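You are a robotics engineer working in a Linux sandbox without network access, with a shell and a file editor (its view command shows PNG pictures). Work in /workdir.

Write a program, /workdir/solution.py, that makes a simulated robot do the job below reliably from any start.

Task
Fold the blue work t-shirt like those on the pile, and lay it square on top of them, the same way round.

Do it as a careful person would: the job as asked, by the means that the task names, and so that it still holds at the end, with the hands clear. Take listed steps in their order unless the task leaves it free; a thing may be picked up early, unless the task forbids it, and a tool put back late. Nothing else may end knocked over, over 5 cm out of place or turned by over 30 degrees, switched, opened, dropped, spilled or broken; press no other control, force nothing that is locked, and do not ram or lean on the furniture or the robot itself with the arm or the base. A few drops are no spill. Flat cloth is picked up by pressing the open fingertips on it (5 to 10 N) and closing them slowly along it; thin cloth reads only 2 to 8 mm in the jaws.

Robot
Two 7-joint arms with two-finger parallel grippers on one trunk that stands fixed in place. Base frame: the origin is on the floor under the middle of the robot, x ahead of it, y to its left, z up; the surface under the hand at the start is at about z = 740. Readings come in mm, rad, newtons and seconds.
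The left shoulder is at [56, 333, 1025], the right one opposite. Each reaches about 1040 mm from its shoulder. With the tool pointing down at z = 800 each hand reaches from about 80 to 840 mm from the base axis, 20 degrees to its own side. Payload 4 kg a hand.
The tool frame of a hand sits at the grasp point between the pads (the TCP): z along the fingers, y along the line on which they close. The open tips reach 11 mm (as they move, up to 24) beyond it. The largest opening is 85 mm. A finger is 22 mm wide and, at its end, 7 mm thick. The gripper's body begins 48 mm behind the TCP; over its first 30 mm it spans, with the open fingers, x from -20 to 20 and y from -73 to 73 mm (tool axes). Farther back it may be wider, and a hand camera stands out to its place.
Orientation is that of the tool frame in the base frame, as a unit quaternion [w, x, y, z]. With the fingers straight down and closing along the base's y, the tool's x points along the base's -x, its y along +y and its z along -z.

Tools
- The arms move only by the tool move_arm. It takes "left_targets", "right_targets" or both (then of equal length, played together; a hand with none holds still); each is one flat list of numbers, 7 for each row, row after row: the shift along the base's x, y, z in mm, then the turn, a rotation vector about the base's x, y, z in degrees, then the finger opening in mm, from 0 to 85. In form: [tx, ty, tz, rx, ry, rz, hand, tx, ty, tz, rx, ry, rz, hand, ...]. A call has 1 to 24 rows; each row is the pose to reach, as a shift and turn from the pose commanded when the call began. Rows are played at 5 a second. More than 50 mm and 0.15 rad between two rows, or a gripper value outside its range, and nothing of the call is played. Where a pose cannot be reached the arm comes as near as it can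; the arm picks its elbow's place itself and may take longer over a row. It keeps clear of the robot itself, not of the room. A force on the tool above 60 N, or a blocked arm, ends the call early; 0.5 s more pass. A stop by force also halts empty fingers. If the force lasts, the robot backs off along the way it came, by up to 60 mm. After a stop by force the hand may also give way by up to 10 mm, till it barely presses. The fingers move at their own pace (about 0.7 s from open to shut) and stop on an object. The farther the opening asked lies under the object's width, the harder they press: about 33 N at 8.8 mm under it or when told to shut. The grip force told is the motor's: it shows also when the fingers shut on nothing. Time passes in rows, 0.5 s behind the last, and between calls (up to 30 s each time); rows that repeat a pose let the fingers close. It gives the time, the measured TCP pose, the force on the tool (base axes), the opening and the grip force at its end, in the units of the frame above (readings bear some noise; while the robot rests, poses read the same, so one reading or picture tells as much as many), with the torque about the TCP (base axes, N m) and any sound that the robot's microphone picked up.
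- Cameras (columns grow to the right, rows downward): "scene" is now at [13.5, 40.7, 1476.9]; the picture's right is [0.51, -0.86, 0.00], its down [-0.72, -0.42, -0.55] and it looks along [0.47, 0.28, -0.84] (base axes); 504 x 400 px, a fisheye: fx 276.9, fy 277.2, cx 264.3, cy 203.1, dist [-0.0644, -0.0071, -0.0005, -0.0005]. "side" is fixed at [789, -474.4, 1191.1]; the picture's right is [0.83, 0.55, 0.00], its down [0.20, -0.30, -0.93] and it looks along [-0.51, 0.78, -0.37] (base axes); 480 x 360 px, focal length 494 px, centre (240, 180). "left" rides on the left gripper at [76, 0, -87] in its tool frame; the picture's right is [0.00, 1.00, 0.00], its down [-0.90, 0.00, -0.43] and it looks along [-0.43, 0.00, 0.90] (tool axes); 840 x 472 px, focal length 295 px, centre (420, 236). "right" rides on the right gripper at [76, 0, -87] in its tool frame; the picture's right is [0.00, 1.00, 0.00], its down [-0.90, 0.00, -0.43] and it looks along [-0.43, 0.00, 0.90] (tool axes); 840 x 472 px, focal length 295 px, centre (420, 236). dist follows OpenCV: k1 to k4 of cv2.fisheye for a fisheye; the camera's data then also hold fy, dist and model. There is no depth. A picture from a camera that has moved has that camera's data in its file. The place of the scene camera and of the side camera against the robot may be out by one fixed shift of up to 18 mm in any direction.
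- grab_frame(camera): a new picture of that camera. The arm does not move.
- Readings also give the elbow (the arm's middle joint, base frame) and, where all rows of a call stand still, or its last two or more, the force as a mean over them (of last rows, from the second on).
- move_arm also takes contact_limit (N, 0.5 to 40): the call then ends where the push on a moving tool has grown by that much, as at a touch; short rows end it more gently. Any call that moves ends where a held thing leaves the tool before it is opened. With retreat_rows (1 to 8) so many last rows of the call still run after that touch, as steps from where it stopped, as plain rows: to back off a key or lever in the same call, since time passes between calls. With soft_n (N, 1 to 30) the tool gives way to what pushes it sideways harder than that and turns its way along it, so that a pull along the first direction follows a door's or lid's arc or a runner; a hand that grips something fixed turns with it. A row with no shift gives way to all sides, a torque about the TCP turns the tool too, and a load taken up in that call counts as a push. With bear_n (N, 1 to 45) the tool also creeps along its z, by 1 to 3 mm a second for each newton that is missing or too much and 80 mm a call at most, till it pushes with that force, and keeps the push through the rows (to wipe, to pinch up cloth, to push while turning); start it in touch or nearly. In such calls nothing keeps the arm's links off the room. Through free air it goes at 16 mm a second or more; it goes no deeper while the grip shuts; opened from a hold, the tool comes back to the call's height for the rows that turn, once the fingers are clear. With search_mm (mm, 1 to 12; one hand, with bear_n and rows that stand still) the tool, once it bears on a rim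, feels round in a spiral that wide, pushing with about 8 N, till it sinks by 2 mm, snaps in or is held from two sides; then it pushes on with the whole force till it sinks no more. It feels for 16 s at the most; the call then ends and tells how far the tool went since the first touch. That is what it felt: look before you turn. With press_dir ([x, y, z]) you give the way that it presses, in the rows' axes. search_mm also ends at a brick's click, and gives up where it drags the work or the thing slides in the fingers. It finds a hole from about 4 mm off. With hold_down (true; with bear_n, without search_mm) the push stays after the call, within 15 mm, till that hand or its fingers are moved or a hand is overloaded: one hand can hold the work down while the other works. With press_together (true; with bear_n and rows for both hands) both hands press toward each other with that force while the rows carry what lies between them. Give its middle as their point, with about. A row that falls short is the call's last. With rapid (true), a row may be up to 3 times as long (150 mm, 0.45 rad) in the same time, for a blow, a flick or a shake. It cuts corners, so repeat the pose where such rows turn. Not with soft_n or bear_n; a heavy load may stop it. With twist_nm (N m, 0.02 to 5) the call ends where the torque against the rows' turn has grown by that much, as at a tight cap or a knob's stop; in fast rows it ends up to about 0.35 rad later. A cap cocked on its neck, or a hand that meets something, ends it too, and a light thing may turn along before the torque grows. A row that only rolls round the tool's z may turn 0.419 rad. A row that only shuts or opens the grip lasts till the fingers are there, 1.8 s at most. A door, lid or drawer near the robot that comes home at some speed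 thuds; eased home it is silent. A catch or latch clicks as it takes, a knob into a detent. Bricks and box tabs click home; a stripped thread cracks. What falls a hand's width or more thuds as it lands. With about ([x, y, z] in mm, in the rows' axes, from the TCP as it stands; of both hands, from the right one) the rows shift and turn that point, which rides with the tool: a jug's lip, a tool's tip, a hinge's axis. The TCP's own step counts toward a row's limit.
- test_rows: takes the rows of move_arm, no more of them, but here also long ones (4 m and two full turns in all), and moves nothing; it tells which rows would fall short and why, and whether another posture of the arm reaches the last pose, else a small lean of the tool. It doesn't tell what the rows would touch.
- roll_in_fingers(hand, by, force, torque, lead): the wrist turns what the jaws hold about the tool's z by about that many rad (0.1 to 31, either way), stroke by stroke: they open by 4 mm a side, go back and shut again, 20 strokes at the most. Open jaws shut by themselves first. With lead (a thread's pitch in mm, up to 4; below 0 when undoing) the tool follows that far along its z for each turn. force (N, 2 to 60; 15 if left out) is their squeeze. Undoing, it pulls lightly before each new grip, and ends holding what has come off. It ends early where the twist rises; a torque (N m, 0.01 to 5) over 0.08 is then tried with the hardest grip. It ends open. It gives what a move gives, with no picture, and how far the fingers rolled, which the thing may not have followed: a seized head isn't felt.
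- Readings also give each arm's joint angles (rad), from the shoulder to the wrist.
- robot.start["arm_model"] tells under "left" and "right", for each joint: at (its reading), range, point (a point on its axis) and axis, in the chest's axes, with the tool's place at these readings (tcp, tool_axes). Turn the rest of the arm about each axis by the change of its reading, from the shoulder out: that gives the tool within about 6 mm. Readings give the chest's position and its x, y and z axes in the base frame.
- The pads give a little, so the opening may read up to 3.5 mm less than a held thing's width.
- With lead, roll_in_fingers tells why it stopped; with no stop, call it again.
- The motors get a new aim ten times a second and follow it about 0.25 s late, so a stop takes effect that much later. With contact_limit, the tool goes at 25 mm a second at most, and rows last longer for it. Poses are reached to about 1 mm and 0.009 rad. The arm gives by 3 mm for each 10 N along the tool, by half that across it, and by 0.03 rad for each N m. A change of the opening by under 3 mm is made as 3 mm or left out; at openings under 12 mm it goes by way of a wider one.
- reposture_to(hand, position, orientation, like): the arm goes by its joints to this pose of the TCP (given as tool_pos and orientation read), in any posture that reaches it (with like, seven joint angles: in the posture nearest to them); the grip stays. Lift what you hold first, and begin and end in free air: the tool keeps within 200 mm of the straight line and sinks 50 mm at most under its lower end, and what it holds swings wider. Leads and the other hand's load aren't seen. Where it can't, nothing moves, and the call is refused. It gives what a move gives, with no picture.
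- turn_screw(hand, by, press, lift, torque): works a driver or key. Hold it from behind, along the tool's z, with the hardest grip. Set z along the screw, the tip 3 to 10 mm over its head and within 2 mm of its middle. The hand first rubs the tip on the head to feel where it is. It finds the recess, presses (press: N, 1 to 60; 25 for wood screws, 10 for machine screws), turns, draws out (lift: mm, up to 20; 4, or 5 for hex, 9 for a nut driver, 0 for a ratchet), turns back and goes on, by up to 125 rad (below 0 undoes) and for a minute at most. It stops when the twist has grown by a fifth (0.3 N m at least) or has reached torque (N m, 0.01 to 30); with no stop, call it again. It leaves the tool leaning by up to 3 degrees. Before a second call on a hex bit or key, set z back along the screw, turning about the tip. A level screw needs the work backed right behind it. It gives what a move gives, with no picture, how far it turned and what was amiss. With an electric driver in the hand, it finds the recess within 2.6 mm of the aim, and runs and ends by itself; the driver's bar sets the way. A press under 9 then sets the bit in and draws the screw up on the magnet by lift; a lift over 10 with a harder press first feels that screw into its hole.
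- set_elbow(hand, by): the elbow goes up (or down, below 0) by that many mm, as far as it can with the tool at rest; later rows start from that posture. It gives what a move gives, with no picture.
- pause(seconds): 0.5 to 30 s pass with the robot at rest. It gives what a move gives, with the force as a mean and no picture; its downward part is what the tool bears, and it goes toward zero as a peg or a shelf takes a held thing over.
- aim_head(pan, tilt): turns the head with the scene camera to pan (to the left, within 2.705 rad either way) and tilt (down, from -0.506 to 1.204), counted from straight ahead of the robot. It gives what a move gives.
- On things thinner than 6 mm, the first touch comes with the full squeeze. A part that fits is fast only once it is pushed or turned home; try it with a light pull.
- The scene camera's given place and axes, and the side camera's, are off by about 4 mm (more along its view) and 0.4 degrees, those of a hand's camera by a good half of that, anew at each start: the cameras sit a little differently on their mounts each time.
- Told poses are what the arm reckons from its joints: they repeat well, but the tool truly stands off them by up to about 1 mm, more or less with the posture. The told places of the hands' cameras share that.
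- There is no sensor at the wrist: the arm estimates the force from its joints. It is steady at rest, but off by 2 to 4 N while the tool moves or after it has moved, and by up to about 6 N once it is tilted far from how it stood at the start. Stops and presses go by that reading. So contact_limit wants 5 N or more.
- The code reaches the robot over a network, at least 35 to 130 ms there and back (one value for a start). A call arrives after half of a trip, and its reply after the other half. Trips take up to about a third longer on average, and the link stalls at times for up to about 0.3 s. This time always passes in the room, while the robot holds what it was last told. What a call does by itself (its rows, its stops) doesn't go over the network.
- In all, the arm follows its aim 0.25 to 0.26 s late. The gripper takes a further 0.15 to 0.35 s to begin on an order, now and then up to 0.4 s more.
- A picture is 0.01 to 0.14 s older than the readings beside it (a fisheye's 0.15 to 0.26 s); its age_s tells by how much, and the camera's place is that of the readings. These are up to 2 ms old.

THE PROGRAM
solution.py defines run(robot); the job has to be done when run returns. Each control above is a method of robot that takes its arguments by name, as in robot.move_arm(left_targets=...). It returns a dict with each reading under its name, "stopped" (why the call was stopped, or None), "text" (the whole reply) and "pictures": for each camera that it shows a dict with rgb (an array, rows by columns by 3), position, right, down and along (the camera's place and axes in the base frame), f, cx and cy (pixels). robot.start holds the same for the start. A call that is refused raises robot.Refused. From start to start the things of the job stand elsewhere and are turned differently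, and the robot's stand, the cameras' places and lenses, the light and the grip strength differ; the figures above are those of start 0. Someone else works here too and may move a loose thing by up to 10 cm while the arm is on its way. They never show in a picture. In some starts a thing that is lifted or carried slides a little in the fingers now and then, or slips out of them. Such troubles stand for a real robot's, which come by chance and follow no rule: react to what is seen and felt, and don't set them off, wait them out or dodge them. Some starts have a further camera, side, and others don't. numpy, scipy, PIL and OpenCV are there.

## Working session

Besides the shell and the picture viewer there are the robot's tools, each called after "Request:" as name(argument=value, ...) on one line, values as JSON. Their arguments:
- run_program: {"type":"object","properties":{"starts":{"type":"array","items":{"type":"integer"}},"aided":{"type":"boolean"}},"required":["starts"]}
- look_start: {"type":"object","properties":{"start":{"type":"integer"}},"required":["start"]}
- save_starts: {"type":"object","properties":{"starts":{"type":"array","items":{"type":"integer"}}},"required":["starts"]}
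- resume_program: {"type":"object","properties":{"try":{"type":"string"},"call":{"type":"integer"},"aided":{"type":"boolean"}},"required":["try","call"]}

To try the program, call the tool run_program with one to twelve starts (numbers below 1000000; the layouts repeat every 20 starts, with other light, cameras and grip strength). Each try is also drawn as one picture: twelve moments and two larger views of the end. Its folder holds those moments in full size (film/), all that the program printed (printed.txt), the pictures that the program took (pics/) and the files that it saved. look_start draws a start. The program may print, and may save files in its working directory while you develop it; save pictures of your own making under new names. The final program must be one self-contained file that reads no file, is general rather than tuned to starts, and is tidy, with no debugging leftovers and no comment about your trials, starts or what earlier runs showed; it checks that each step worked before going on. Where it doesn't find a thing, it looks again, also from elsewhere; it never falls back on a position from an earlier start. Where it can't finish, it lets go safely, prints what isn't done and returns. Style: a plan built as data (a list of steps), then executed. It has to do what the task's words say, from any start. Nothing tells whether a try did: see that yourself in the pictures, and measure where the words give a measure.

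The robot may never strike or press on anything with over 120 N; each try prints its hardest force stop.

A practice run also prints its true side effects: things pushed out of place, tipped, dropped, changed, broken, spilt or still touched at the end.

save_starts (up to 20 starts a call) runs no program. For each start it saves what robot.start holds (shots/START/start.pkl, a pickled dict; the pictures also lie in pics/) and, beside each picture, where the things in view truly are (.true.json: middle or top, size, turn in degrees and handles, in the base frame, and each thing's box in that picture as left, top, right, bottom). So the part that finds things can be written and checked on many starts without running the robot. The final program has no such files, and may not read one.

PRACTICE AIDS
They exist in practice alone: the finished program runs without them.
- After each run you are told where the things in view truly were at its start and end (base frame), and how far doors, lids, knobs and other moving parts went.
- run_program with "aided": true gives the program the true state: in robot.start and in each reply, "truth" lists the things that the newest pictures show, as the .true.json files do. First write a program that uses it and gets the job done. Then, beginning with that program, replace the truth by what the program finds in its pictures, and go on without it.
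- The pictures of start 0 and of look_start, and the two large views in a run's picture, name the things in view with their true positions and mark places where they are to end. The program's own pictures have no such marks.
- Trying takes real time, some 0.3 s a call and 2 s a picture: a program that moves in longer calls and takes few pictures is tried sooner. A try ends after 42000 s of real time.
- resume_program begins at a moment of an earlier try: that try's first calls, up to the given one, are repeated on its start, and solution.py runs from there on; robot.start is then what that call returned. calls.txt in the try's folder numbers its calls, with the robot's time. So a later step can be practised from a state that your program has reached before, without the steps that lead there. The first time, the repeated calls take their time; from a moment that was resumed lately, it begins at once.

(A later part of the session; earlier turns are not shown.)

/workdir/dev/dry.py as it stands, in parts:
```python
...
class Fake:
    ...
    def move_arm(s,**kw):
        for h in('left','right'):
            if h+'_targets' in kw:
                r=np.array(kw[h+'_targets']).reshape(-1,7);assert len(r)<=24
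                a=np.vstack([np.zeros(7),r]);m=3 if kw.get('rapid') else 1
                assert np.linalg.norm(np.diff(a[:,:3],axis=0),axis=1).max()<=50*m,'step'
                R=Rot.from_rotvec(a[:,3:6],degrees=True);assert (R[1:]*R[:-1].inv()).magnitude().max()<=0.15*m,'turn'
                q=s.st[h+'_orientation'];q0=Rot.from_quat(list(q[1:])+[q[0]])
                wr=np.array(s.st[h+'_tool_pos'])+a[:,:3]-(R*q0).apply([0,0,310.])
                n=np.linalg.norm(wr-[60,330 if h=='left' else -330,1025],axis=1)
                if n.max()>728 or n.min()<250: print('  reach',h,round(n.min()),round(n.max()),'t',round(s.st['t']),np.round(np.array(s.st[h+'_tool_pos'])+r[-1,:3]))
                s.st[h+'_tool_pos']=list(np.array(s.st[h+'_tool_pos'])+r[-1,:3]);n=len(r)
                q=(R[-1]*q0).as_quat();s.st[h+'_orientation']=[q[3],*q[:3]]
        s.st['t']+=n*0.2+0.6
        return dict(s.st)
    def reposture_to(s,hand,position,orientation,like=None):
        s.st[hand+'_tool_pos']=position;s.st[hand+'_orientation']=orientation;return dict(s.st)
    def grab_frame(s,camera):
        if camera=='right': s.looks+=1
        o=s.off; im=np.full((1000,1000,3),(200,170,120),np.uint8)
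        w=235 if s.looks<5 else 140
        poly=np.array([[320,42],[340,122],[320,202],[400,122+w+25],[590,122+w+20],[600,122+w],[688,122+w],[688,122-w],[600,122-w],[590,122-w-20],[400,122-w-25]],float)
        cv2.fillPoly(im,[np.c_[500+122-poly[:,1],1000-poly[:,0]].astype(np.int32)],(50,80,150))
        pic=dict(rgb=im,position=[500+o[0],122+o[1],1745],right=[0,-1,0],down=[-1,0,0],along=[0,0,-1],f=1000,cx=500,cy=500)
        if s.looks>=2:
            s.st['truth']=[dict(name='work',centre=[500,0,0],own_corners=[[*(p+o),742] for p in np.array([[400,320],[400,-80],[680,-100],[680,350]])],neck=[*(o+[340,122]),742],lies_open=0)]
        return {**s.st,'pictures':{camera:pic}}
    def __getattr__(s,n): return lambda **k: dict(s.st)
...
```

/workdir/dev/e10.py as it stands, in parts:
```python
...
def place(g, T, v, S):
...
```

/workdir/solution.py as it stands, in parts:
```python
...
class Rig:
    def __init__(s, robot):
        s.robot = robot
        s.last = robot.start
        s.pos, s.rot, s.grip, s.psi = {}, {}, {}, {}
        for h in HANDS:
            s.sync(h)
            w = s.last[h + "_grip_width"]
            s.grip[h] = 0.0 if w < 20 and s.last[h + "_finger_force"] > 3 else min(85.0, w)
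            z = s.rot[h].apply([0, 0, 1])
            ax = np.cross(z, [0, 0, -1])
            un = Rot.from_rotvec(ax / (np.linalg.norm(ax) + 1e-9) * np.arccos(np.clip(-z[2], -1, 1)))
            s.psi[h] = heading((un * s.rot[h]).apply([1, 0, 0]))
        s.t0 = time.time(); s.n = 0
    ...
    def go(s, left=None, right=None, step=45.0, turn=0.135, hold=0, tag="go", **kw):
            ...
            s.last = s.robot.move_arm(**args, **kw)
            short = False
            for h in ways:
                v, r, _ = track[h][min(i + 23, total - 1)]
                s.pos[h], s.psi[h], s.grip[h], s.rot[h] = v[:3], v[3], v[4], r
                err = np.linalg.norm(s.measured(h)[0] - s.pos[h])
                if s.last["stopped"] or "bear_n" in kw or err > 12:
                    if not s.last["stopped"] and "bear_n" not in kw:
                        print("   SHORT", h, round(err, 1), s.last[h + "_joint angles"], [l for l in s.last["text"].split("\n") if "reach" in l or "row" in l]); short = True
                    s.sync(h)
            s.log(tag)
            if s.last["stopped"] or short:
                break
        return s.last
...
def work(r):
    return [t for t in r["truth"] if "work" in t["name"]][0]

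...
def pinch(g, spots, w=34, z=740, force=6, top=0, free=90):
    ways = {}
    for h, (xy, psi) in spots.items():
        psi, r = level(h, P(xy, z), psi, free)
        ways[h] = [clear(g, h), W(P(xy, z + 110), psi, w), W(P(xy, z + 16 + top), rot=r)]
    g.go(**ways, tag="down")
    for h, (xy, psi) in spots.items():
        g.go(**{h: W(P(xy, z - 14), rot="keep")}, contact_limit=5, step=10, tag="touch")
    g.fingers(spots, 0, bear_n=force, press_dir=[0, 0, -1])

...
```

```bash
mkdir -p /workdir/src; cd /workdir/src; cat > a_base.py <<'E'
"""Fold the crumpled t-shirt like those on the pile and lay it on top of them.

The shirt is opened by its sleeves, laid out face down by its hem, folded in at
the sides and in half, turned on the table, and carried by its fold to the pile,
where it comes down face up.

Places are those of the fingertips in the base frame, in mm. Angles are in degrees.
"""
from collections import Counter, namedtuple

import cv2
import numpy as np
from scipy import ndimage
from scipy.spatial.transform import Rotation

HANDS = ("left", "right")
SIDE = {"left": 1, "right": -1}

# The robot.
SHOULDER = {"left": np.array([60.0, 330, 1025]), "right": np.array([60.0, -330, 1025])}
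UPPER_ARM, FOREARM, HAND = 421.0, 314.0, 332.0
TIP = 22.0                  # from the TCP to the ends of nearly shut fingers
NEAREST_X = 230.0           # a low hand comes no closer to the trunk than this
EASY_POSTURE = [0, 0.4, 0, 1.4, 0, 1.3, 0]
TOOL_DOWN = Rotation.from_quat([1, 0, 0, 0])
NOMINAL_TABLE = 740.0


class Trouble(Exception):
    """A step did not work. If back_to names an earlier step, the work goes on from there."""

    def __init__(self, why, back_to=None):
        super().__init__(why)
        self.back_to = back_to


class Slipped(Trouble):
    """The cloth left a hand that was to hold it."""


# ------------------------------------------------------------------ geometry

def unit(vector):
    return np.asarray(vector, float) / np.linalg.norm(vector)


def heading(vector):
    return np.degrees(np.arctan2(vector[1], vector[0]))


def toward(angle):
    return np.array([np.cos(np.radians(angle)), np.sin(np.radians(angle))])


def wrapped(angle):
    return (angle + 180) % 360 - 180


def lifted(place, z):
    return np.array([place[0], place[1], z], float)


class Frame:
    """A place and a heading on the table: u runs along the heading, v to its left."""

    def __init__(self, origin, angle):
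        self.origin, self.angle = np.array(origin[:2], float), angle
        self.u, self.v = toward(angle), toward(angle + 90)

    def at(self, u, v=0.0):
        return self.origin + np.multiply.outer(u, self.u) + np.multiply.outer(v, self.v)

    def local(self, points):
        return (np.asarray(points)[..., :2] - self.origin) @ np.c_[self.u, self.v]


def bearing(hand, place):
    return heading(np.asarray(place)[:2] - SHOULDER[hand][:2])


def distance(hand, place):
    return np.linalg.norm(np.asarray(place)[:2] - SHOULDER[hand][:2])


def needed_lean(hand, tip):
    """The least lean of the tool, away from the shoulder, that lets the arm reach the tip."""
    lean = np.radians(np.arange(-40, 100, 0.25))
    out = distance(hand, tip) - HAND * np.sin(lean)
    up = tip[2] - SHOULDER[hand][2] + HAND * np.cos(lean)
    span = np.hypot(out, up)
    opening = np.arccos(np.clip((span ** 2 + FOREARM ** 2 - UPPER_ARM ** 2) / (2 * span * FOREARM), -1, 1))
    wrist_bend = np.arctan2(up, out) - opening - lean + np.pi / 2
    cost = (0.05 * np.abs(np.degrees(lean)) + np.maximum(span - 700, 0) + np.maximum(300 - span, 0)
            + 300 * np.maximum(np.abs(wrist_bend) - 1.8, 0))
    return np.degrees(lean[np.argmin(cost)])


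def leaning(direction, lean):
    """The turn that swings a hanging tool's tip toward a heading."""
    return Rotation.from_rotvec(np.radians(lean) * lifted(toward(direction - 90), 0))


def natural_pose(hand, tip, yaw):
    """Fingers down, the camera toward yaw, leaning only as far as the reach asks."""
    return leaning(bearing(hand, tip), needed_lean(hand, tip)) * pitched(yaw, 0)


def pitched(yaw, pitch):
    return Rotation.from_euler("ZY", [yaw, -pitch], degrees=True) * TOOL_DOWN


def level_pose(hand, tip, yaw, freedom):
    """A pose with both fingertips at one height that reaches the tip, and its yaw."""
    yaws, pitches = np.meshgrid(yaw + np.arange(-freedom, freedom + 1, 3.0), np.arange(-60, 61, 1.0))
    a, p = np.radians(yaws), np.radians(pitches)
    axis = np.stack([np.sin(p) * np.cos(a), np.sin(p) * np.sin(a), -np.cos(p)], -1)
    span = np.linalg.norm(tip - HAND * axis - SHOULDER[hand], axis=-1)
    cost = (np.abs(pitches) + np.maximum(np.abs(pitches) - 25, 0) + 0.4 * np.abs(yaws - yaw)
            + 10 * np.maximum(span - 712, 0) + 10 * np.maximum(280 - span, 0))
    best = np.argmin(cost)
    return pitched(yaws.flat[best], pitches.flat[best]), yaws.flat[best]


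# -------------------------------------------------------------------- motion

# A waypoint; what is left out stays. Without a pose the tool takes its natural one.
Way = namedtuple("Way", "tip yaw opening pose", defaults=(None,) * 4)


class Arms:
    """Moves the fingertips through waypoints and keeps track of what they hold."""

    def __init__(self, robot):
        self.robot, self.reading = robot, robot.start
        self.at = {}
        self.holding = set()
        for hand in HANDS:
            tip, pose = self.measured(hand)
            self.at[hand] = Way(tip, heading(pose.apply([1, 0, 0])), min(85.0, self.width(hand)), pose)

    def measured(self, hand):
        w, x, y, z = self.reading[hand + "_orientation"]
        pose = Rotation.from_quat([x, y, z, w])
        return np.array(self.reading[hand + "_tool_pos"], float) + pose.apply([0, 0, TIP]), pose

    def width(self, hand):
        return self.reading[hand + "_grip_width"]

    def tip(self, hand):
        return self.at[hand].tip

    def shifted(self, hand, shift, opening=None):
        return Way(self.tip(hand) + shift, None, opening, self.at[hand].pose)

    def _take_measured(self, hand):
        tip, pose = self.measured(hand)
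        self.at[hand] = self.at[hand]._replace(tip=tip, pose=pose)

    @staticmethod
    def _leg(hand, start, way):
        """The way from one waypoint to the next, as a function of the share that is done."""
        tip, yaw, opening = (old if new is None else new for old, new in zip(start[:3], way[:3]))
        first = (start.pose * natural_pose(hand, start.tip, start.yaw).inv()).as_rotvec()
        last = np.zeros(3) if way.pose is None else (way.pose * natural_pose(hand, tip, yaw).inv()).as_rotvec()

        def at(share):
            now = [old + share * (new - old) for old, new in zip(start[:3], (np.asarray(tip, float), yaw, opening))]
            extra = Rotation.from_rotvec((1 - share) * first + share * last)
            return Way(*now, extra * natural_pose(hand, now[0], now[1]))
        return at

    def _rows(self, ways, step):
        """Cuts the hands' ways into rows of equal number, none longer than step."""
        rows = {hand: [self.at[hand]] for hand in ways}
        shares = np.linspace(0, 1, 25)
        for i in range(max(map(len, ways.values()))):
            legs = {hand: self._leg(hand, rows[hand][-1], way[min(i, len(way) - 1)]) for hand, way in ways.items()}
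            effort = np.full(len(shares) - 1, 1e-6)
            for leg in legs.values():
                points = [leg(share) for share in shares]
                poses = Rotation.concatenate([point.pose for point in points])
                tcps = np.array([point.tip for point in points]) - poses.apply([0, 0, TIP])
                effort = np.max([effort, (poses[1:] * poses[:-1].inv()).magnitude() / 0.13,
                                 np.linalg.norm(np.diff(tcps, axis=0), axis=1) / step], axis=0)
            done = np.r_[0, np.cumsum(effort)]
            count = max(1, int(np.ceil(done[-1] - 1e-3)))
            for share in np.interp(np.arange(1, count + 1) / count * done[-1], done, shares):
                for hand, leg in legs.items():
                    rows[hand].append(leg(share))
        return {hand: way[1:] for hand, way in rows.items()}

    def _play(self, rows, **options):
        for hand, ways in rows.items():
            now = self.at[hand]
            origin = now.tip - now.pose.apply([0, 0, TIP])
            numbers = [np.r_[way.tip - way.pose.apply([0, 0, TIP]) - origin,
                             (way.pose * now.pose.inv()).as_rotvec(degrees=True),
                             np.clip(way.opening, 0, 85)] for way in ways]
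            options[hand + "_targets"] = np.round(numbers, 3).ravel().tolist()
        self.reading = self.robot.move_arm(**options)
        stopped, missed = self.reading["stopped"], 0.0
        for hand, ways in rows.items():
            self.at[hand] = ways[-1]
            off = np.linalg.norm(self.measured(hand)[0] - ways[-1].tip)
            if stopped or "bear_n" in options or off > 12:
                self._take_measured(hand)
            missed = max(missed, off)
        lost = {hand for hand in self.holding if self.width(hand) < 0.4}
        if lost:
            self.holding -= lost
            raise Slipped("the cloth slipped from the %s hand" % " and the ".join(sorted(lost)))
        if "contact_limit" not in options and (stopped or missed > 40):
            raise Trouble("an arm did not get through (%s)" % (stopped or "%.0f mm short" % missed))
        return bool(stopped)

    def move(self, ways, step=45.0, rest=0, **options):
        """Plays the hands' waypoints together. Tells whether a touch ended the move."""
        rows = self._rows({hand: way if isinstance(way, list) else [way] for hand, way in ways.items()}, step)
        rows = {hand: way + way[-1:] * rest for hand, way in rows.items()}
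        return any(self._play({hand: way[i:i + 24] for hand, way in rows.items()}, **options)
                   for i in range(0, max(map(len, rows.values())), 24))

    def set_fingers(self, hands, opening, **options):
        if opening > 0:
            self.holding -= set(hands)
        self._play({hand: [self.at[hand]._replace(opening=opening)] for hand in hands}, **options)

    def touch_down(self, hand, lowest):
        """Lowers the hand till it touches. Tells whether it did."""
        return self.move({hand: self.shifted(hand, [0, 0, lowest - self.tip(hand)[2]])}, step=10, contact_limit=5)

    def unwind(self, hand, way):
        """Brings an empty hand to a waypoint by its joints, into an easy posture."""
        pose = natural_pose(hand, way.tip, way.yaw) if way.pose is None else way.pose
        x, y, z, w = pose.as_quat().tolist()
        self.reading = self.robot.reposture_to(hand=hand, position=(way.tip - pose.apply([0, 0, TIP])).tolist(),
                                               orientation=[w, x, y, z], like=EASY_POSTURE)
        self.at[hand] = self.at[hand]._replace(yaw=way.yaw)
        self._take_measured(hand)

    def is_wound_up(self, hand):
        joints = self.reading[hand + "_joint angles"]
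        return max(abs(joints[0]), abs(joints[2]), abs(joints[4])) > 2 or joints[1] < -0.6

    def picture(self, camera):
        return self.robot.grab_frame(camera=camera)["pictures"][camera]


def parked(hand):
    return Way(lifted(SHOULDER[hand][:2] + 430 * toward(40 * SIDE[hand]), 1100), 0)


def looking(y, pitch):
    """The right hand high over the table, with its camera facing down."""
    pose = pitched(0, pitch)
    wrist = SHOULDER["right"] + [260, np.clip(y - SHOULDER["right"][1], -400, 400), 505]
    return Way(wrist + pose.apply([0, 0, HAND]), 0, 85, pose)


E
cat > dev_tail.py <<'E'

# ======================= development only =======================
import time as _time, traceback as _tb
_LOG = open("log.txt", "w")
def print(*a):
    _LOG.write(" ".join(str(np.round(x, 1).tolist() if isinstance(x, (np.ndarray, float, np.floating)) else x) for x in a) + "\n"); _LOG.flush()
class _Spy:
    def __init__(s, robot):
        s._r, s.start, s.Refused, s._n, s._t = robot, robot.start, robot.Refused, 0, _time.time()
    def __getattr__(s, name):
        def call(**kw):
            import sys
            f, names = sys._getframe(1), []
            while f and len(names) < 2:
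                if f.f_code.co_name not in ("_play", "move", "<genexpr>", "call", "picture"): names.append(f.f_code.co_name)
                f = f.f_back
            r = getattr(s._r, name)(**kw); s._n += 1
            if name == "grab_frame":
                for t in r.get("truth", []) or []:
                    if "work" in t["name"] and names[0] != "hover" and kw["camera"] == "right" and r["right_orientation"] and abs(r["right_orientation"][3]) > 0.2:
                        print("     truth", {k: np.round(v).astype(int).tolist() for k, v in t.items() if k in ("centre", "size", "own_corners", "neck", "top_z", "yaw")})
                return r
            out = f"{s._n} [{names[1] if len(names) > 1 else ''}.{names[0]}] real {_time.time() - s._t:.0f} t {r['t']:.1f} " + ("TOUCH" if "changed by" in (r["stopped"] or "") else (r["stopped"] or "")[:80])
            for h in HANDS:
                if h + "_targets" in kw or kw.get("hand") == h:
                    w, x, y, z = r[h + "_orientation"]; R = Rotation.from_quat([x, y, z, w])
                    out += f" | {h[0]} {np.round(np.array(r[h + '_tool_pos']) + R.apply([0, 0, TIP])).astype(int).tolist()} lean {np.degrees(np.arccos(-R.apply([0, 0, 1])[2])):.0f} F {r[h + '_wrist_force']} w {r[h + '_grip_width']} g {r[h + '_finger_force']}"
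                    j = r[h + "_joint angles"]
                    if max(abs(j[0]), abs(j[2]), abs(j[4]), abs(j[6]) - 0.8) > 2 or j[1] < -0.5: out += f" J {np.round(j, 1).tolist()}"
            extra = [l for l in r["text"].split("\n") if "short" in l or "sound" in l or "microphone" in l or "could not" in l]
            print(out, *(extra or ()))
            return r
        return call
_STARTS = {(437,323):0,(451,-90):1,(513,179):2,(500,211):3,(415,198,1083):4,(439,135):5,(454,-66,1117):6,(454,-74):7,(478,258):8,(490,235):9,(376,-14):10,(472,269):11,(415,198,1080):12,(481,253):13,(516,171):14,(542,-33):15,(442,127):16,(474,266):17,(453,-78):18,(454,-67,1094):19}
_run = run
def run(robot):
    p = robot.start["left_tool_pos"]
    k = _STARTS[min(_STARTS, key=lambda q: sum(abs(a - b) for a, b in zip(q, p)))]
    globals().update(VARIANTS.get(k, {}))
    print("layout", k, VARIANTS.get(k))
    try:
        _run(_Spy(robot))
    except Exception:
        print(_tb.format_exc())
E
cat > t_survey.py <<'E'
VARIANTS = {}
def run(robot):
    arms = Arms(robot)
    y = (arms.tip("left")[1] + arms.tip("right")[1]) / 2
    arms.unwind("left", parked("left"))
    arms.unwind("right", looking(y, 10))
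    arms.picture("right")
    arms.move({"right": looking(y, 28)})
    arms.picture("right")
    arms.move({"right": looking(y - 400, 28)})
    arms.picture("right")
    arms.move({"right": looking(y - 400, 10)})
    arms.picture("right")
E
cat a_base.py t_survey.py dev_tail.py > ../solution.py; cd ..; python3 - <<'E'
import sys; sys.argv=['x','0','15']
exec(open('/workdir/dev/dry.py').read())
print(open('log.txt').read())
E
```

```text
0 ok 4.800000000000001
15 ok 4.800000000000001
layout 15 None
1 [run.unwind] real 0 t 0.0  | l [389, 606, 1100] lean 0 F [0.0, 0.0, 0.0] w 85.1 g 0.1
2 [run.unwind] real 0 t 0.0  | r [378, -311, 1203] lean 10 F [0.0, 0.0, 0.0] w 85.1 g 0.0
4 [run.run] real 0 t 1.2  | r [476, -311, 1237] lean 28 F [0.0, 0.0, 0.0] w 85.1 g 0.0
     truth {'centre': [500, 0, 0], 'own_corners': [[450, -230, 742], [450, -630, 742], [730, -650, 742], [730, -200, 742]], 'neck': [390, -428, 742]}
6 [run.run] real 0 t 3.6  | r [476, -711, 1237] lean 28 F [0.0, 0.0, 0.0] w 85.1 g 0.0
     truth {'centre': [500, 0, 0], 'own_corners': [[450, -230, 742], [450, -630, 742], [730, -650, 742], [730, -200, 742]], 'neck': [390, -428, 742]}
8 [run.run] real 0 t 4.8  | r [378, -711, 1203] lean 10 F [0.0, 0.0, 0.0] w 85.1 g 0.0
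```

```bash
cd /workdir; ls src runs | tail -12; wc -l solution.py src/*
```

```text
014_start0
014_start10
014_start12
014_start13
014_start4
014_start6
015_start4

src:
a_base.py
dev_tail.py
t_survey.py
  316 solution.py
  259 src/a_base.py
   44 src/dev_tail.py
   13 src/t_survey.py
  632 total
```

Request:
run_program(starts=[0,1,2,3,4,5,6,7,8,9,10,11], aided=true)

```text
start 0: the program ran to its end; ended at 17 s after 3 calls; force stops 0; side effects: none; picture: runs/016_start0/film.png
truly, at the start (base frame, mm): blue work t-shirt middle [571.0, 43.0, 777.0], its own corners (two of the hem, then the upper outer ends) [[466.0, 22.0, 742.0], [571.0, 77.0, 742.0], [502.0, 172.0, 741.0], [513.0, -3.0, 741.0]], the middle of its top edge [696.0, 124.0, 742.0], 14% lying open; folded blue t-shirt middle [481.0, -352.0, 769.0], turned -89.0 degrees; folded blue t-shirt middle [498.0, -347.0, 749.0], turned -91.0 degrees; red towel middle [482.0, 597.0, 767.0], its own corners [[453.0, 618.0, 745.0], [409.0, 495.0, 745.0], [559.0, 553.0, 768.0], [577.0, 715.0, 741.0]], 25% lying open; brush pot middle [636.0, 495.0, 765.0], turned -90.0 degrees; steel tray middle [447.0, 587.0, 752.0], turned -90.0 degrees
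truly, at the end (base frame, mm): blue work t-shirt middle [571.0, 43.0, 777.0], its own corners (two of the hem, then the upper outer ends) [[466.0, 22.0, 742.0], [571.0, 77.0, 742.0], [502.0, 172.0, 741.0], [513.0, -3.0, 741.0]], the middle of its top edge [696.0, 124.0, 742.0], 14% lying open; red towel middle [482.0, 597.0, 767.0], its own corners [[453.0, 618.0, 745.0], [409.0, 495.0, 745.0], [559.0, 553.0, 768.0], [577.0, 715.0, 741.0]], 25% lying open; steel tray middle [447.0, 587.0, 752.0], turned -90.0 degrees; pot funnel middle [620.0, 673.0, 762.0], turned -90.0 degrees; pot strainer middle [620.0, 591.0, 760.0], turned -90.0 degrees

start 1: the program ran to its end; ended at 13 s after 3 calls; force stops 0; side effects: none; picture: runs/016_start1/film.png
truly, at the start (base frame, mm): blue work t-shirt middle [607.0, -282.0, 777.0], its own corners (two of the hem, then the upper outer ends) [[515.0, -336.0, 742.0], [596.0, -250.0, 742.0], [500.0, -182.0, 741.0], [567.0, -345.0, 741.0]], the middle of its top edge [699.0, -166.0, 742.0], 14% lying open; brush pot middle [636.0, 95.0, 765.0], turned -90.0 degrees; red towel middle [482.0, 197.0, 767.0], its own corners [[453.0, 218.0, 745.0], [409.0, 95.0, 745.0], [559.0, 153.0, 768.0], [577.0, 315.0, 741.0]], 25% lying open; steel tray middle [447.0, 187.0, 752.0], turned -90.0 degrees; pot brush middle [734.0, 105.0, 802.0], turned -90.0 degrees; pot strainer middle [620.0, 191.0, 760.0], turned -90.0 degrees
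truly, at the end (base frame, mm): blue work t-shirt middle [607.0, -282.0, 777.0], its own corners (two of the hem, then the upper outer ends) [[515.0, -336.0, 742.0], [596.0, -250.0, 742.0], [500.0, -182.0, 741.0], [567.0, -345.0, 741.0]], the middle of its top edge [699.0, -166.0, 742.0], 14% lying open

start 2: the program ran to its end; ended at 17 s after 3 calls; force stops 0; side effects: none; picture: runs/016_start2/film.png
truly, at the start (base frame, mm): blue work t-shirt middle [539.0, -83.0, 777.0], its own corners (two of the hem, then the upper outer ends) [[453.0, -147.0, 742.0], [525.0, -53.0, 742.0], [421.0, 4.0, 741.0], [506.0, -150.0, 741.0]], the middle of its top edge [617.0, 43.0, 742.0], 14% lying open; pot brush middle [684.0, 355.0, 802.0], turned -90.0 degrees; brush pot middle [586.0, 345.0, 765.0], turned -90.0 degrees; brush block middle [684.0, 355.0, 753.0], turned -90.0 degrees; folded blue t-shirt middle [431.0, -502.0, 769.0], turned -89.0 degrees; pot strainer middle [570.0, 441.0, 760.0], turned -90.0 degrees; red towel middle [432.0, 447.0, 767.0], its own corners [[403.0, 468.0, 745.0], [359.0, 345.0, 745.0], [509.0, 403.0, 768.0], [527.0, 565.0, 741.0]], 25% lying open; folded blue t-shirt middle [448.0, -497.0, 749.0], turned -91.0 degrees; steel tray middle [397.0, 437.0, 752.0], turned -90.0 degrees; dust lid middle [658.0, 437.0, 750.0], turned -90.0 degrees; brush pot leaflet middle [841.0, 372.0, 873.0], turned -90.0 degrees; pot funnel middle [570.0, 523.0, 762.0], turned -90.0 degrees
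truly, at the end (base frame, mm): blue work t-shirt middle [539.0, -83.0, 777.0], its own corners (two of the hem, then the upper outer ends) [[453.0, -147.0, 742.0], [525.0, -53.0, 742.0], [421.0, 4.0, 741.0], [506.0, -150.0, 741.0]], the middle of its top edge [617.0, 43.0, 742.0], 14% lying open; red towel middle [432.0, 447.0, 767.0], its own corners [[403.0, 468.0, 745.0], [359.0, 345.0, 745.0], [509.0, 403.0, 768.0], [527.0, 565.0, 741.0]], 25% lying open; pot funnel middle [570.0, 523.0, 762.0], turned -90.0 degrees; steel tray middle [397.0, 437.0, 752.0], turned -90.0 degrees; pot strainer middle [570.0, 441.0, 760.0], turned -90.0 degrees

start 3: the program ran to its end; ended at 16 s after 3 calls; force stops 0; side effects: none; picture: runs/016_start3/film.png
truly, at the start (base frame, mm): blue work t-shirt middle [559.0, -32.0, 777.0], its own corners (two of the hem, then the upper outer ends) [[462.0, -76.0, 742.0], [552.0, 1.0, 742.0], [463.0, 78.0, 741.0], [512.0, -91.0, 741.0]], the middle of its top edge [663.0, 74.0, 742.0], 14% lying open; brush pot middle [636.0, 395.0, 765.0], turned -90.0 degrees; pot brush middle [734.0, 405.0, 802.0], turned -90.0 degrees; red towel middle [483.0, 497.0, 767.0], its own corners [[453.0, 518.0, 745.0], [409.0, 395.0, 745.0], [559.0, 453.0, 768.0], [577.0, 614.0, 741.0]], 25% lying open; folded blue t-shirt middle [481.0, -452.0, 769.0], turned -89.0 degrees; steel tray middle [447.0, 487.0, 752.0], turned -90.0 degrees; pot strainer middle [620.0, 491.0, 760.0], turned -90.0 degrees; folded blue t-shirt middle [498.0, -447.0, 749.0], turned -91.0 degrees; brush block middle [734.0, 405.0, 753.0], turned -90.0 degrees; dust lid middle [708.0, 487.0, 750.0], turned -90.0 degrees
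truly, at the end (base frame, mm): blue work t-shirt middle [559.0, -32.0, 777.0], its own corners (two of the hem, then the upper outer ends) [[462.0, -76.0, 742.0], [552.0, 1.0, 742.0], [463.0, 78.0, 741.0], [512.0, -91.0, 741.0]], the middle of its top edge [663.0, 74.0, 742.0], 14% lying open; red towel middle [483.0, 497.0, 767.0], its own corners [[453.0, 518.0, 745.0], [409.0, 395.0, 745.0], [559.0, 453.0, 768.0], [577.0, 614.0, 741.0]], 25% lying open; steel tray middle [447.0, 487.0, 752.0], turned -90.0 degrees; pot funnel middle [620.0, 573.0, 762.0], turned -90.0 degrees; pot strainer middle [620.0, 491.0, 760.0], turned -90.0 degrees

start 4: the program ran to its end; ended at 16 s after 3 calls; force stops 0; side effects: none; picture: runs/016_start4/film.png
truly, at the start (base frame, mm): blue work t-shirt middle [431.0, -20.0, 777.0], its own corners (two of the hem, then the upper outer ends) [[344.0, -82.0, 742.0], [418.0, 11.0, 742.0], [317.0, 70.0, 741.0], [397.0, -86.0, 741.0]], the middle of its top edge [513.0, 103.0, 742.0], 14% lying open; brush pot middle [536.0, 395.0, 765.0], turned -90.0 degrees; pot brush middle [634.0, 405.0, 802.0], turned -90.0 degrees; folded blue t-shirt middle [381.0, -452.0, 769.0], turned -89.0 degrees; folded blue t-shirt middle [398.0, -447.0, 749.0], turned -91.0 degrees; red towel middle [382.0, 497.0, 767.0], its own corners [[353.0, 518.0, 745.0], [309.0, 395.0, 745.0], [459.0, 453.0, 768.0], [477.0, 615.0, 741.0]], 25% lying open; brush block middle [634.0, 405.0, 753.0], turned -90.0 degrees; pot strainer middle [520.0, 491.0, 760.0], turned -90.0 degrees
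truly, at the end (base frame, mm): blue work t-shirt middle [431.0, -20.0, 777.0], its own corners (two of the hem, then the upper outer ends) [[344.0, -82.0, 742.0], [418.0, 11.0, 742.0], [317.0, 70.0, 741.0], [397.0, -86.0, 741.0]], the middle of its top edge [513.0, 103.0, 742.0], 14% lying open; red towel middle [382.0, 497.0, 767.0], its own corners [[353.0, 518.0, 745.0], [309.0, 395.0, 745.0], [459.0, 453.0, 768.0], [477.0, 615.0, 741.0]], 25% lying open; pot funnel middle [520.0, 573.0, 762.0], turned -90.0 degrees; steel tray middle [347.0, 487.0, 752.0], turned -90.0 degrees; pot strainer middle [520.0, 491.0, 760.0], turned -90.0 degrees; pot brush middle [634.0, 405.0, 802.0], turned -90.0 degrees; dust lid middle [608.0, 487.0, 750.0], turned -90.0 degrees; brush pot middle [536.0, 395.0, 765.0], turned -90.0 degrees

start 5: the program ran to its end; ended at 17 s after 3 calls; force stops 0; side effects: none; picture: runs/016_start5/film.png
truly, at the start (base frame, mm): blue work t-shirt middle [483.0, 57.0, 777.0], its own corners (two of the hem, then the upper outer ends) [[392.0, 1.0, 742.0], [472.0, 88.0, 742.0], [374.0, 154.0, 741.0], [444.0, -7.0, 741.0]], the middle of its top edge [572.0, 175.0, 742.0], 14% lying open; pot brush middle [634.0, 405.0, 802.0], turned -90.0 degrees; folded blue t-shirt middle [381.0, -452.0, 769.0], turned -89.0 degrees; brush pot middle [536.0, 395.0, 765.0], turned -90.0 degrees; folded blue t-shirt middle [398.0, -447.0, 749.0], turned -91.0 degrees
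truly, at the end (base frame, mm): blue work t-shirt middle [483.0, 57.0, 777.0], its own corners (two of the hem, then the upper outer ends) [[392.0, 1.0, 742.0], [472.0, 88.0, 742.0], [374.0, 154.0, 741.0], [444.0, -7.0, 741.0]], the middle of its top edge [572.0, 175.0, 742.0], 14% lying open; red towel middle [382.0, 497.0, 767.0], its own corners [[353.0, 518.0, 745.0], [309.0, 395.0, 745.0], [459.0, 453.0, 768.0], [477.0, 615.0, 741.0]], 25% lying open; pot funnel middle [520.0, 573.0, 762.0], turned -90.0 degrees; steel tray middle [347.0, 487.0, 752.0], turned -90.0 degrees; pot strainer middle [520.0, 491.0, 760.0], turned -90.0 degrees; pot brush middle [634.0, 405.0, 802.0], turned -90.0 degrees; dust lid middle [608.0, 487.0, 750.0], turned -90.0 degrees; brush pot middle [536.0, 395.0, 765.0], turned -90.0 degrees

start 6: the program ran to its end; ended at 13 s after 3 calls; force stops 0; side effects: none; picture: runs/016_start6/film.png
truly, at the start (base frame, mm): blue work t-shirt middle [579.0, -406.0, 777.0], its own corners (two of the hem, then the upper outer ends) [[477.0, -437.0, 742.0], [576.0, -373.0, 742.0], [498.0, -284.0, 741.0], [525.0, -458.0, 741.0]], the middle of its top edge [695.0, -314.0, 742.0], 14% lying open; folded blue t-shirt middle [431.0, -802.0, 769.0], turned -89.0 degrees; folded blue t-shirt middle [448.0, -797.0, 749.0], turned -91.0 degrees; pot brush middle [684.0, 55.0, 802.0], turned -90.0 degrees; brush pot middle [586.0, 45.0, 765.0], turned -90.0 degrees; red towel middle [433.0, 147.0, 767.0], its own corners [[403.0, 168.0, 745.0], [359.0, 45.0, 745.0], [509.0, 103.0, 768.0], [527.0, 264.0, 741.0]], 25% lying open; steel tray middle [397.0, 137.0, 752.0], turned -90.0 degrees; pot strainer middle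 [570.0, 141.0, 760.0], turned -90.0 degrees; brush block middle [684.0, 55.0, 753.0], turned -90.0 degrees
truly, at the end (base frame, mm): blue work t-shirt middle [579.0, -406.0, 777.0], its own corners (two of the hem, then the upper outer ends) [[477.0, -437.0, 742.0], [576.0, -373.0, 742.0], [498.0, -284.0, 741.0], [525.0, -458.0, 741.0]], the middle of its top edge [695.0, -314.0, 742.0], 14% lying open

start 7: the program ran to its end; ended at 14 s after 3 calls; force stops 0; side effects: none; picture: runs/016_start7/film.png
truly, at the start (base frame, mm): blue work t-shirt middle [539.0, -268.0, 777.0], its own corners (two of the hem, then the upper outer ends) [[459.0, -338.0, 742.0], [523.0, -239.0, 742.0], [416.0, -190.0, 741.0], [512.0, -337.0, 741.0]], the middle of its top edge [608.0, -137.0, 742.0], 14% lying open; folded blue t-shirt middle [431.0, -702.0, 769.0], turned -89.0 degrees; folded blue t-shirt middle [448.0, -697.0, 749.0], turned -91.0 degrees; brush pot middle [586.0, 145.0, 765.0], turned -90.0 degrees; pot brush middle [684.0, 155.0, 802.0], turned -90.0 degrees
truly, at the end (base frame, mm): blue work t-shirt middle [539.0, -268.0, 777.0], its own corners (two of the hem, then the upper outer ends) [[459.0, -338.0, 742.0], [523.0, -239.0, 742.0], [416.0, -190.0, 741.0], [512.0, -337.0, 741.0]], the middle of its top edge [608.0, -137.0, 742.0], 14% lying open

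start 8: the program ran to its end; ended at 16 s after 3 calls; force stops 0; side effects: none; picture: runs/016_start8/film.png
truly, at the start (base frame, mm): blue work t-shirt middle [603.0, 128.0, 777.0], its own corners (two of the hem, then the upper outer ends) [[511.0, 75.0, 742.0], [593.0, 160.0, 742.0], [498.0, 229.0, 741.0], [563.0, 66.0, 741.0]], the middle of its top edge [697.0, 243.0, 742.0], 14% lying open; folded blue t-shirt middle [481.0, -352.0, 769.0], turned -89.0 degrees; folded blue t-shirt middle [498.0, -347.0, 749.0], turned -91.0 degrees; brush pot middle [636.0, 495.0, 765.0], turned -90.0 degrees; pot brush middle [734.0, 505.0, 802.0], turned -90.0 degrees
truly, at the end (base frame, mm): blue work t-shirt middle [603.0, 128.0, 777.0], its own corners (two of the hem, then the upper outer ends) [[511.0, 75.0, 742.0], [593.0, 160.0, 742.0], [498.0, 229.0, 741.0], [563.0, 66.0, 741.0]], the middle of its top edge [697.0, 243.0, 742.0], 14% lying open; red towel middle [482.0, 597.0, 767.0], its own corners [[453.0, 618.0, 745.0], [409.0, 495.0, 745.0], [559.0, 553.0, 768.0], [577.0, 715.0, 741.0]], 25% lying open; steel tray middle [447.0, 587.0, 752.0], turned -90.0 degrees; pot funnel middle [620.0, 673.0, 762.0], turned -90.0 degrees; pot strainer middle [620.0, 591.0, 760.0], turned -90.0 degrees

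start 9: the program ran to its end; ended at 17 s after 3 calls; force stops 0; side effects: none; picture: runs/016_start9/film.png
truly, at the start (base frame, mm): blue work t-shirt middle [423.0, 28.0, 777.0], its own corners (two of the hem, then the upper outer ends) [[323.0, -9.0, 742.0], [418.0, 61.0, 742.0], [335.0, 145.0, 741.0], [373.0, -27.0, 741.0]], the middle of its top edge [534.0, 127.0, 742.0], 14% lying open; pot brush middle [634.0, 405.0, 802.0], turned -90.0 degrees; brush pot middle [536.0, 395.0, 765.0], turned -90.0 degrees; brush block middle [634.0, 405.0, 753.0], turned -90.0 degrees; folded blue t-shirt middle [381.0, -452.0, 769.0], turned -89.0 degrees; folded blue t-shirt middle [398.0, -447.0, 749.0], turned -91.0 degrees; pot strainer middle [520.0, 491.0, 760.0], turned -90.0 degrees; red towel middle [382.0, 497.0, 767.0], its own corners [[353.0, 518.0, 745.0], [309.0, 395.0, 745.0], [459.0, 453.0, 768.0], [477.0, 615.0, 741.0]], 25% lying open; dust lid middle [608.0, 487.0, 750.0], turned -90.0 degrees; brush pot leaflet middle [791.0, 422.0, 873.0], turned -90.0 degrees; steel tray middle [347.0, 487.0, 752.0], turned -90.0 degrees; pot funnel middle [520.0, 573.0, 762.0], turned -90.0 degrees
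truly, at the end (base frame, mm): blue work t-shirt middle [423.0, 28.0, 777.0], its own corners (two of the hem, then the upper outer ends) [[323.0, -9.0, 742.0], [418.0, 61.0, 742.0], [335.0, 145.0, 741.0], [373.0, -27.0, 741.0]], the middle of its top edge [534.0, 127.0, 742.0], 14% lying open; red towel middle [382.0, 497.0, 767.0], its own corners [[353.0, 518.0, 745.0], [309.0, 395.0, 745.0], [459.0, 453.0, 768.0], [477.0, 615.0, 741.0]], 25% lying open; pot funnel middle [520.0, 573.0, 762.0], turned -90.0 degrees; steel tray middle [347.0, 487.0, 752.0], turned -90.0 degrees; pot strainer middle [520.0, 491.0, 760.0], turned -90.0 degrees; pot brush middle [634.0, 405.0, 802.0], turned -90.0 degrees; dust lid middle [608.0, 487.0, 750.0], turned -90.0 degrees; brush pot middle [536.0, 395.0, 765.0], turned -90.0 degrees

start 10: the program ran to its end; ended at 12 s after 3 calls; force stops 0; side effects: none; picture: runs/016_start10/film.png
truly, at the start (base frame, mm): blue work t-shirt middle [555.0, -187.0, 777.0], its own corners (two of the hem, then the upper outer ends) [[448.0, -188.0, 742.0], [561.0, -154.0, 742.0], [511.0, -47.0, 741.0], [489.0, -222.0, 741.0]], the middle of its top edge [692.0, -131.0, 742.0], 14% lying open; folded blue t-shirt middle [481.0, -652.0, 769.0], turned -89.0 degrees; red towel middle [482.0, 297.0, 767.0], its own corners [[453.0, 318.0, 745.0], [409.0, 195.0, 745.0], [559.0, 253.0, 768.0], [577.0, 415.0, 741.0]], 25% lying open; steel tray middle [447.0, 287.0, 752.0], turned -90.0 degrees; folded blue t-shirt middle [498.0, -647.0, 749.0], turned -91.0 degrees; brush pot middle [636.0, 195.0, 765.0], turned -90.0 degrees
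truly, at the end (base frame, mm): blue work t-shirt middle [555.0, -187.0, 777.0], its own corners (two of the hem, then the upper outer ends) [[448.0, -188.0, 742.0], [561.0, -154.0, 742.0], [511.0, -47.0, 741.0], [489.0, -222.0, 741.0]], the middle of its top edge [692.0, -131.0, 742.0], 14% lying open

start 11: the program ran to its end; ended at 18 s after 3 calls; force stops 0; side effects: none; picture: runs/016_start11/film.png
truly, at the start (base frame, mm): blue work t-shirt middle [570.0, 46.0, 777.0], its own corners (two of the hem, then the upper outer ends) [[464.0, 48.0, 742.0], [578.0, 79.0, 742.0], [531.0, 187.0, 741.0], [503.0, 13.0, 741.0]], the middle of its top edge [709.0, 98.0, 742.0], 14% lying open; folded blue t-shirt middle [481.0, -352.0, 769.0], turned -89.0 degrees; folded blue t-shirt middle [498.0, -347.0, 749.0], turned -91.0 degrees; brush pot middle [636.0, 495.0, 765.0], turned -90.0 degrees; pot brush middle [734.0, 505.0, 802.0], turned -90.0 degrees; red towel middle [482.0, 597.0, 767.0], its own corners [[453.0, 618.0, 745.0], [409.0, 495.0, 745.0], [559.0, 553.0, 768.0], [577.0, 715.0, 741.0]], 25% lying open; steel tray middle [447.0, 587.0, 752.0], turned -90.0 degrees; pot strainer middle [620.0, 591.0, 760.0], turned -90.0 degrees; brush block middle [734.0, 505.0, 753.0], turned -90.0 degrees
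truly, at the end (base frame, mm): blue work t-shirt middle [570.0, 46.0, 777.0], its own corners (two of the hem, then the upper outer ends) [[464.0, 48.0, 742.0], [578.0, 79.0, 742.0], [531.0, 187.0, 741.0], [503.0, 13.0, 741.0]], the middle of its top edge [709.0, 98.0, 742.0], 14% lying open; red towel middle [482.0, 597.0, 767.0], its own corners [[453.0, 618.0, 745.0], [409.0, 495.0, 745.0], [559.0, 553.0, 768.0], [577.0, 715.0, 741.0]], 25% lying open; steel tray middle [447.0, 587.0, 752.0], turned -90.0 degrees; pot funnel middle [620.0, 673.0, 762.0], turned -90.0 degrees; pot strainer middle [620.0, 591.0, 760.0], turned -90.0 degrees
solution.py:299: RuntimeWarning: invalid value encountered in arccos
  out += f" | {h[0]} {np.round(np.array(r[h + '_tool_pos']) + R.apply([0, 0, TIP])).astype(int).tolist()} lean {np.degrees(np.arccos(-R.apply([0, 0, 1])[2])):.0f} F {r[h + '_wrist_force']} w {r[h + '_grip_width']} g {r[h + '_finger_force']}"
```

```bash
cd /workdir; cat runs/016_start0/log.txt; cat runs/016_start6/log.txt | head -5; ls runs/016_start0/pics
```

```text
layout 0 None
1 [run.unwind] real 5 t 6.0  | l [389, 607, 1100] lean 0 F [0.0, -0.3, -0.3] w 85.3 g 0.0
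2 [run.unwind] real 18 t 16.6  | r [378, 70, 1203] lean 10 F [-1.9, 1.0, 1.6] w 85.3 g 0.1
Traceback (most recent call last):
  File "solution.py", line 314, in run
    _run(_Spy(robot))
    ~~~~^^^^^^^^^^^^^
  File "solution.py", line 266, in run
    arms.picture("right")
    ~~~~~~~~~~~~^^^^^^^^^
  File "solution.py", line 246, in picture
    return self.robot.grab_frame(camera=camera)["pictures"][camera]
           ~~~~~~~~~~~~~~~~~~~~~^^^^^^^^^^^^^^^
  File "solution.py", line 292, in call
    if "work" in t["name"] and names[0] != "hover" and kw["camera"] == "right" and r["right_orientation"] and abs(r["right_orientation"][3]) > 0.2:
                                                                                   ~^^^^^^^^^^^^^^^^^^^^^
KeyError: 'right_orientation'

layout 6 None
1 [run.unwind] real 6 t 5.5  | l [389, 607, 1100] lean 0 F [0.4, 1.0, 0.8] w 85.1 g 0.0
2 [run.unwind] real 13 t 13.2  | r [378, -333, 1203] lean 10 F [-1.3, -2.0, -0.6] w 85.1 g 0.0
Traceback (most recent call last):
  File "solution.py", line 314, in run
000_left.json
000_left.png
000_right.json
000_right.png
000_scene.json
000_scene.png
000_side.json
000_side.png
005_right.json
005_right.png
```

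```bash
cd /workdir/src; python3 - <<'E'
s=open('dev_tail.py').read()
s=s.replace('''if "work" in t["name"] and names[0] != "hover" and kw["camera"] == "right" and r["right_orientation"] and abs(r["right_orientation"][3]) > 0.2:''','''if "work" in t["name"] and r["pictures"][kw["camera"]]["along"][0] > 0:''')
s=s.replace("np.arccos(-R.apply([0, 0, 1])[2])","np.arccos(min(1, -R.apply([0, 0, 1])[2]))")
open('dev_tail.py','w').write(s)
E
cat a_base.py t_survey.py dev_tail.py > ../solution.py
```

```text
(no output)
```

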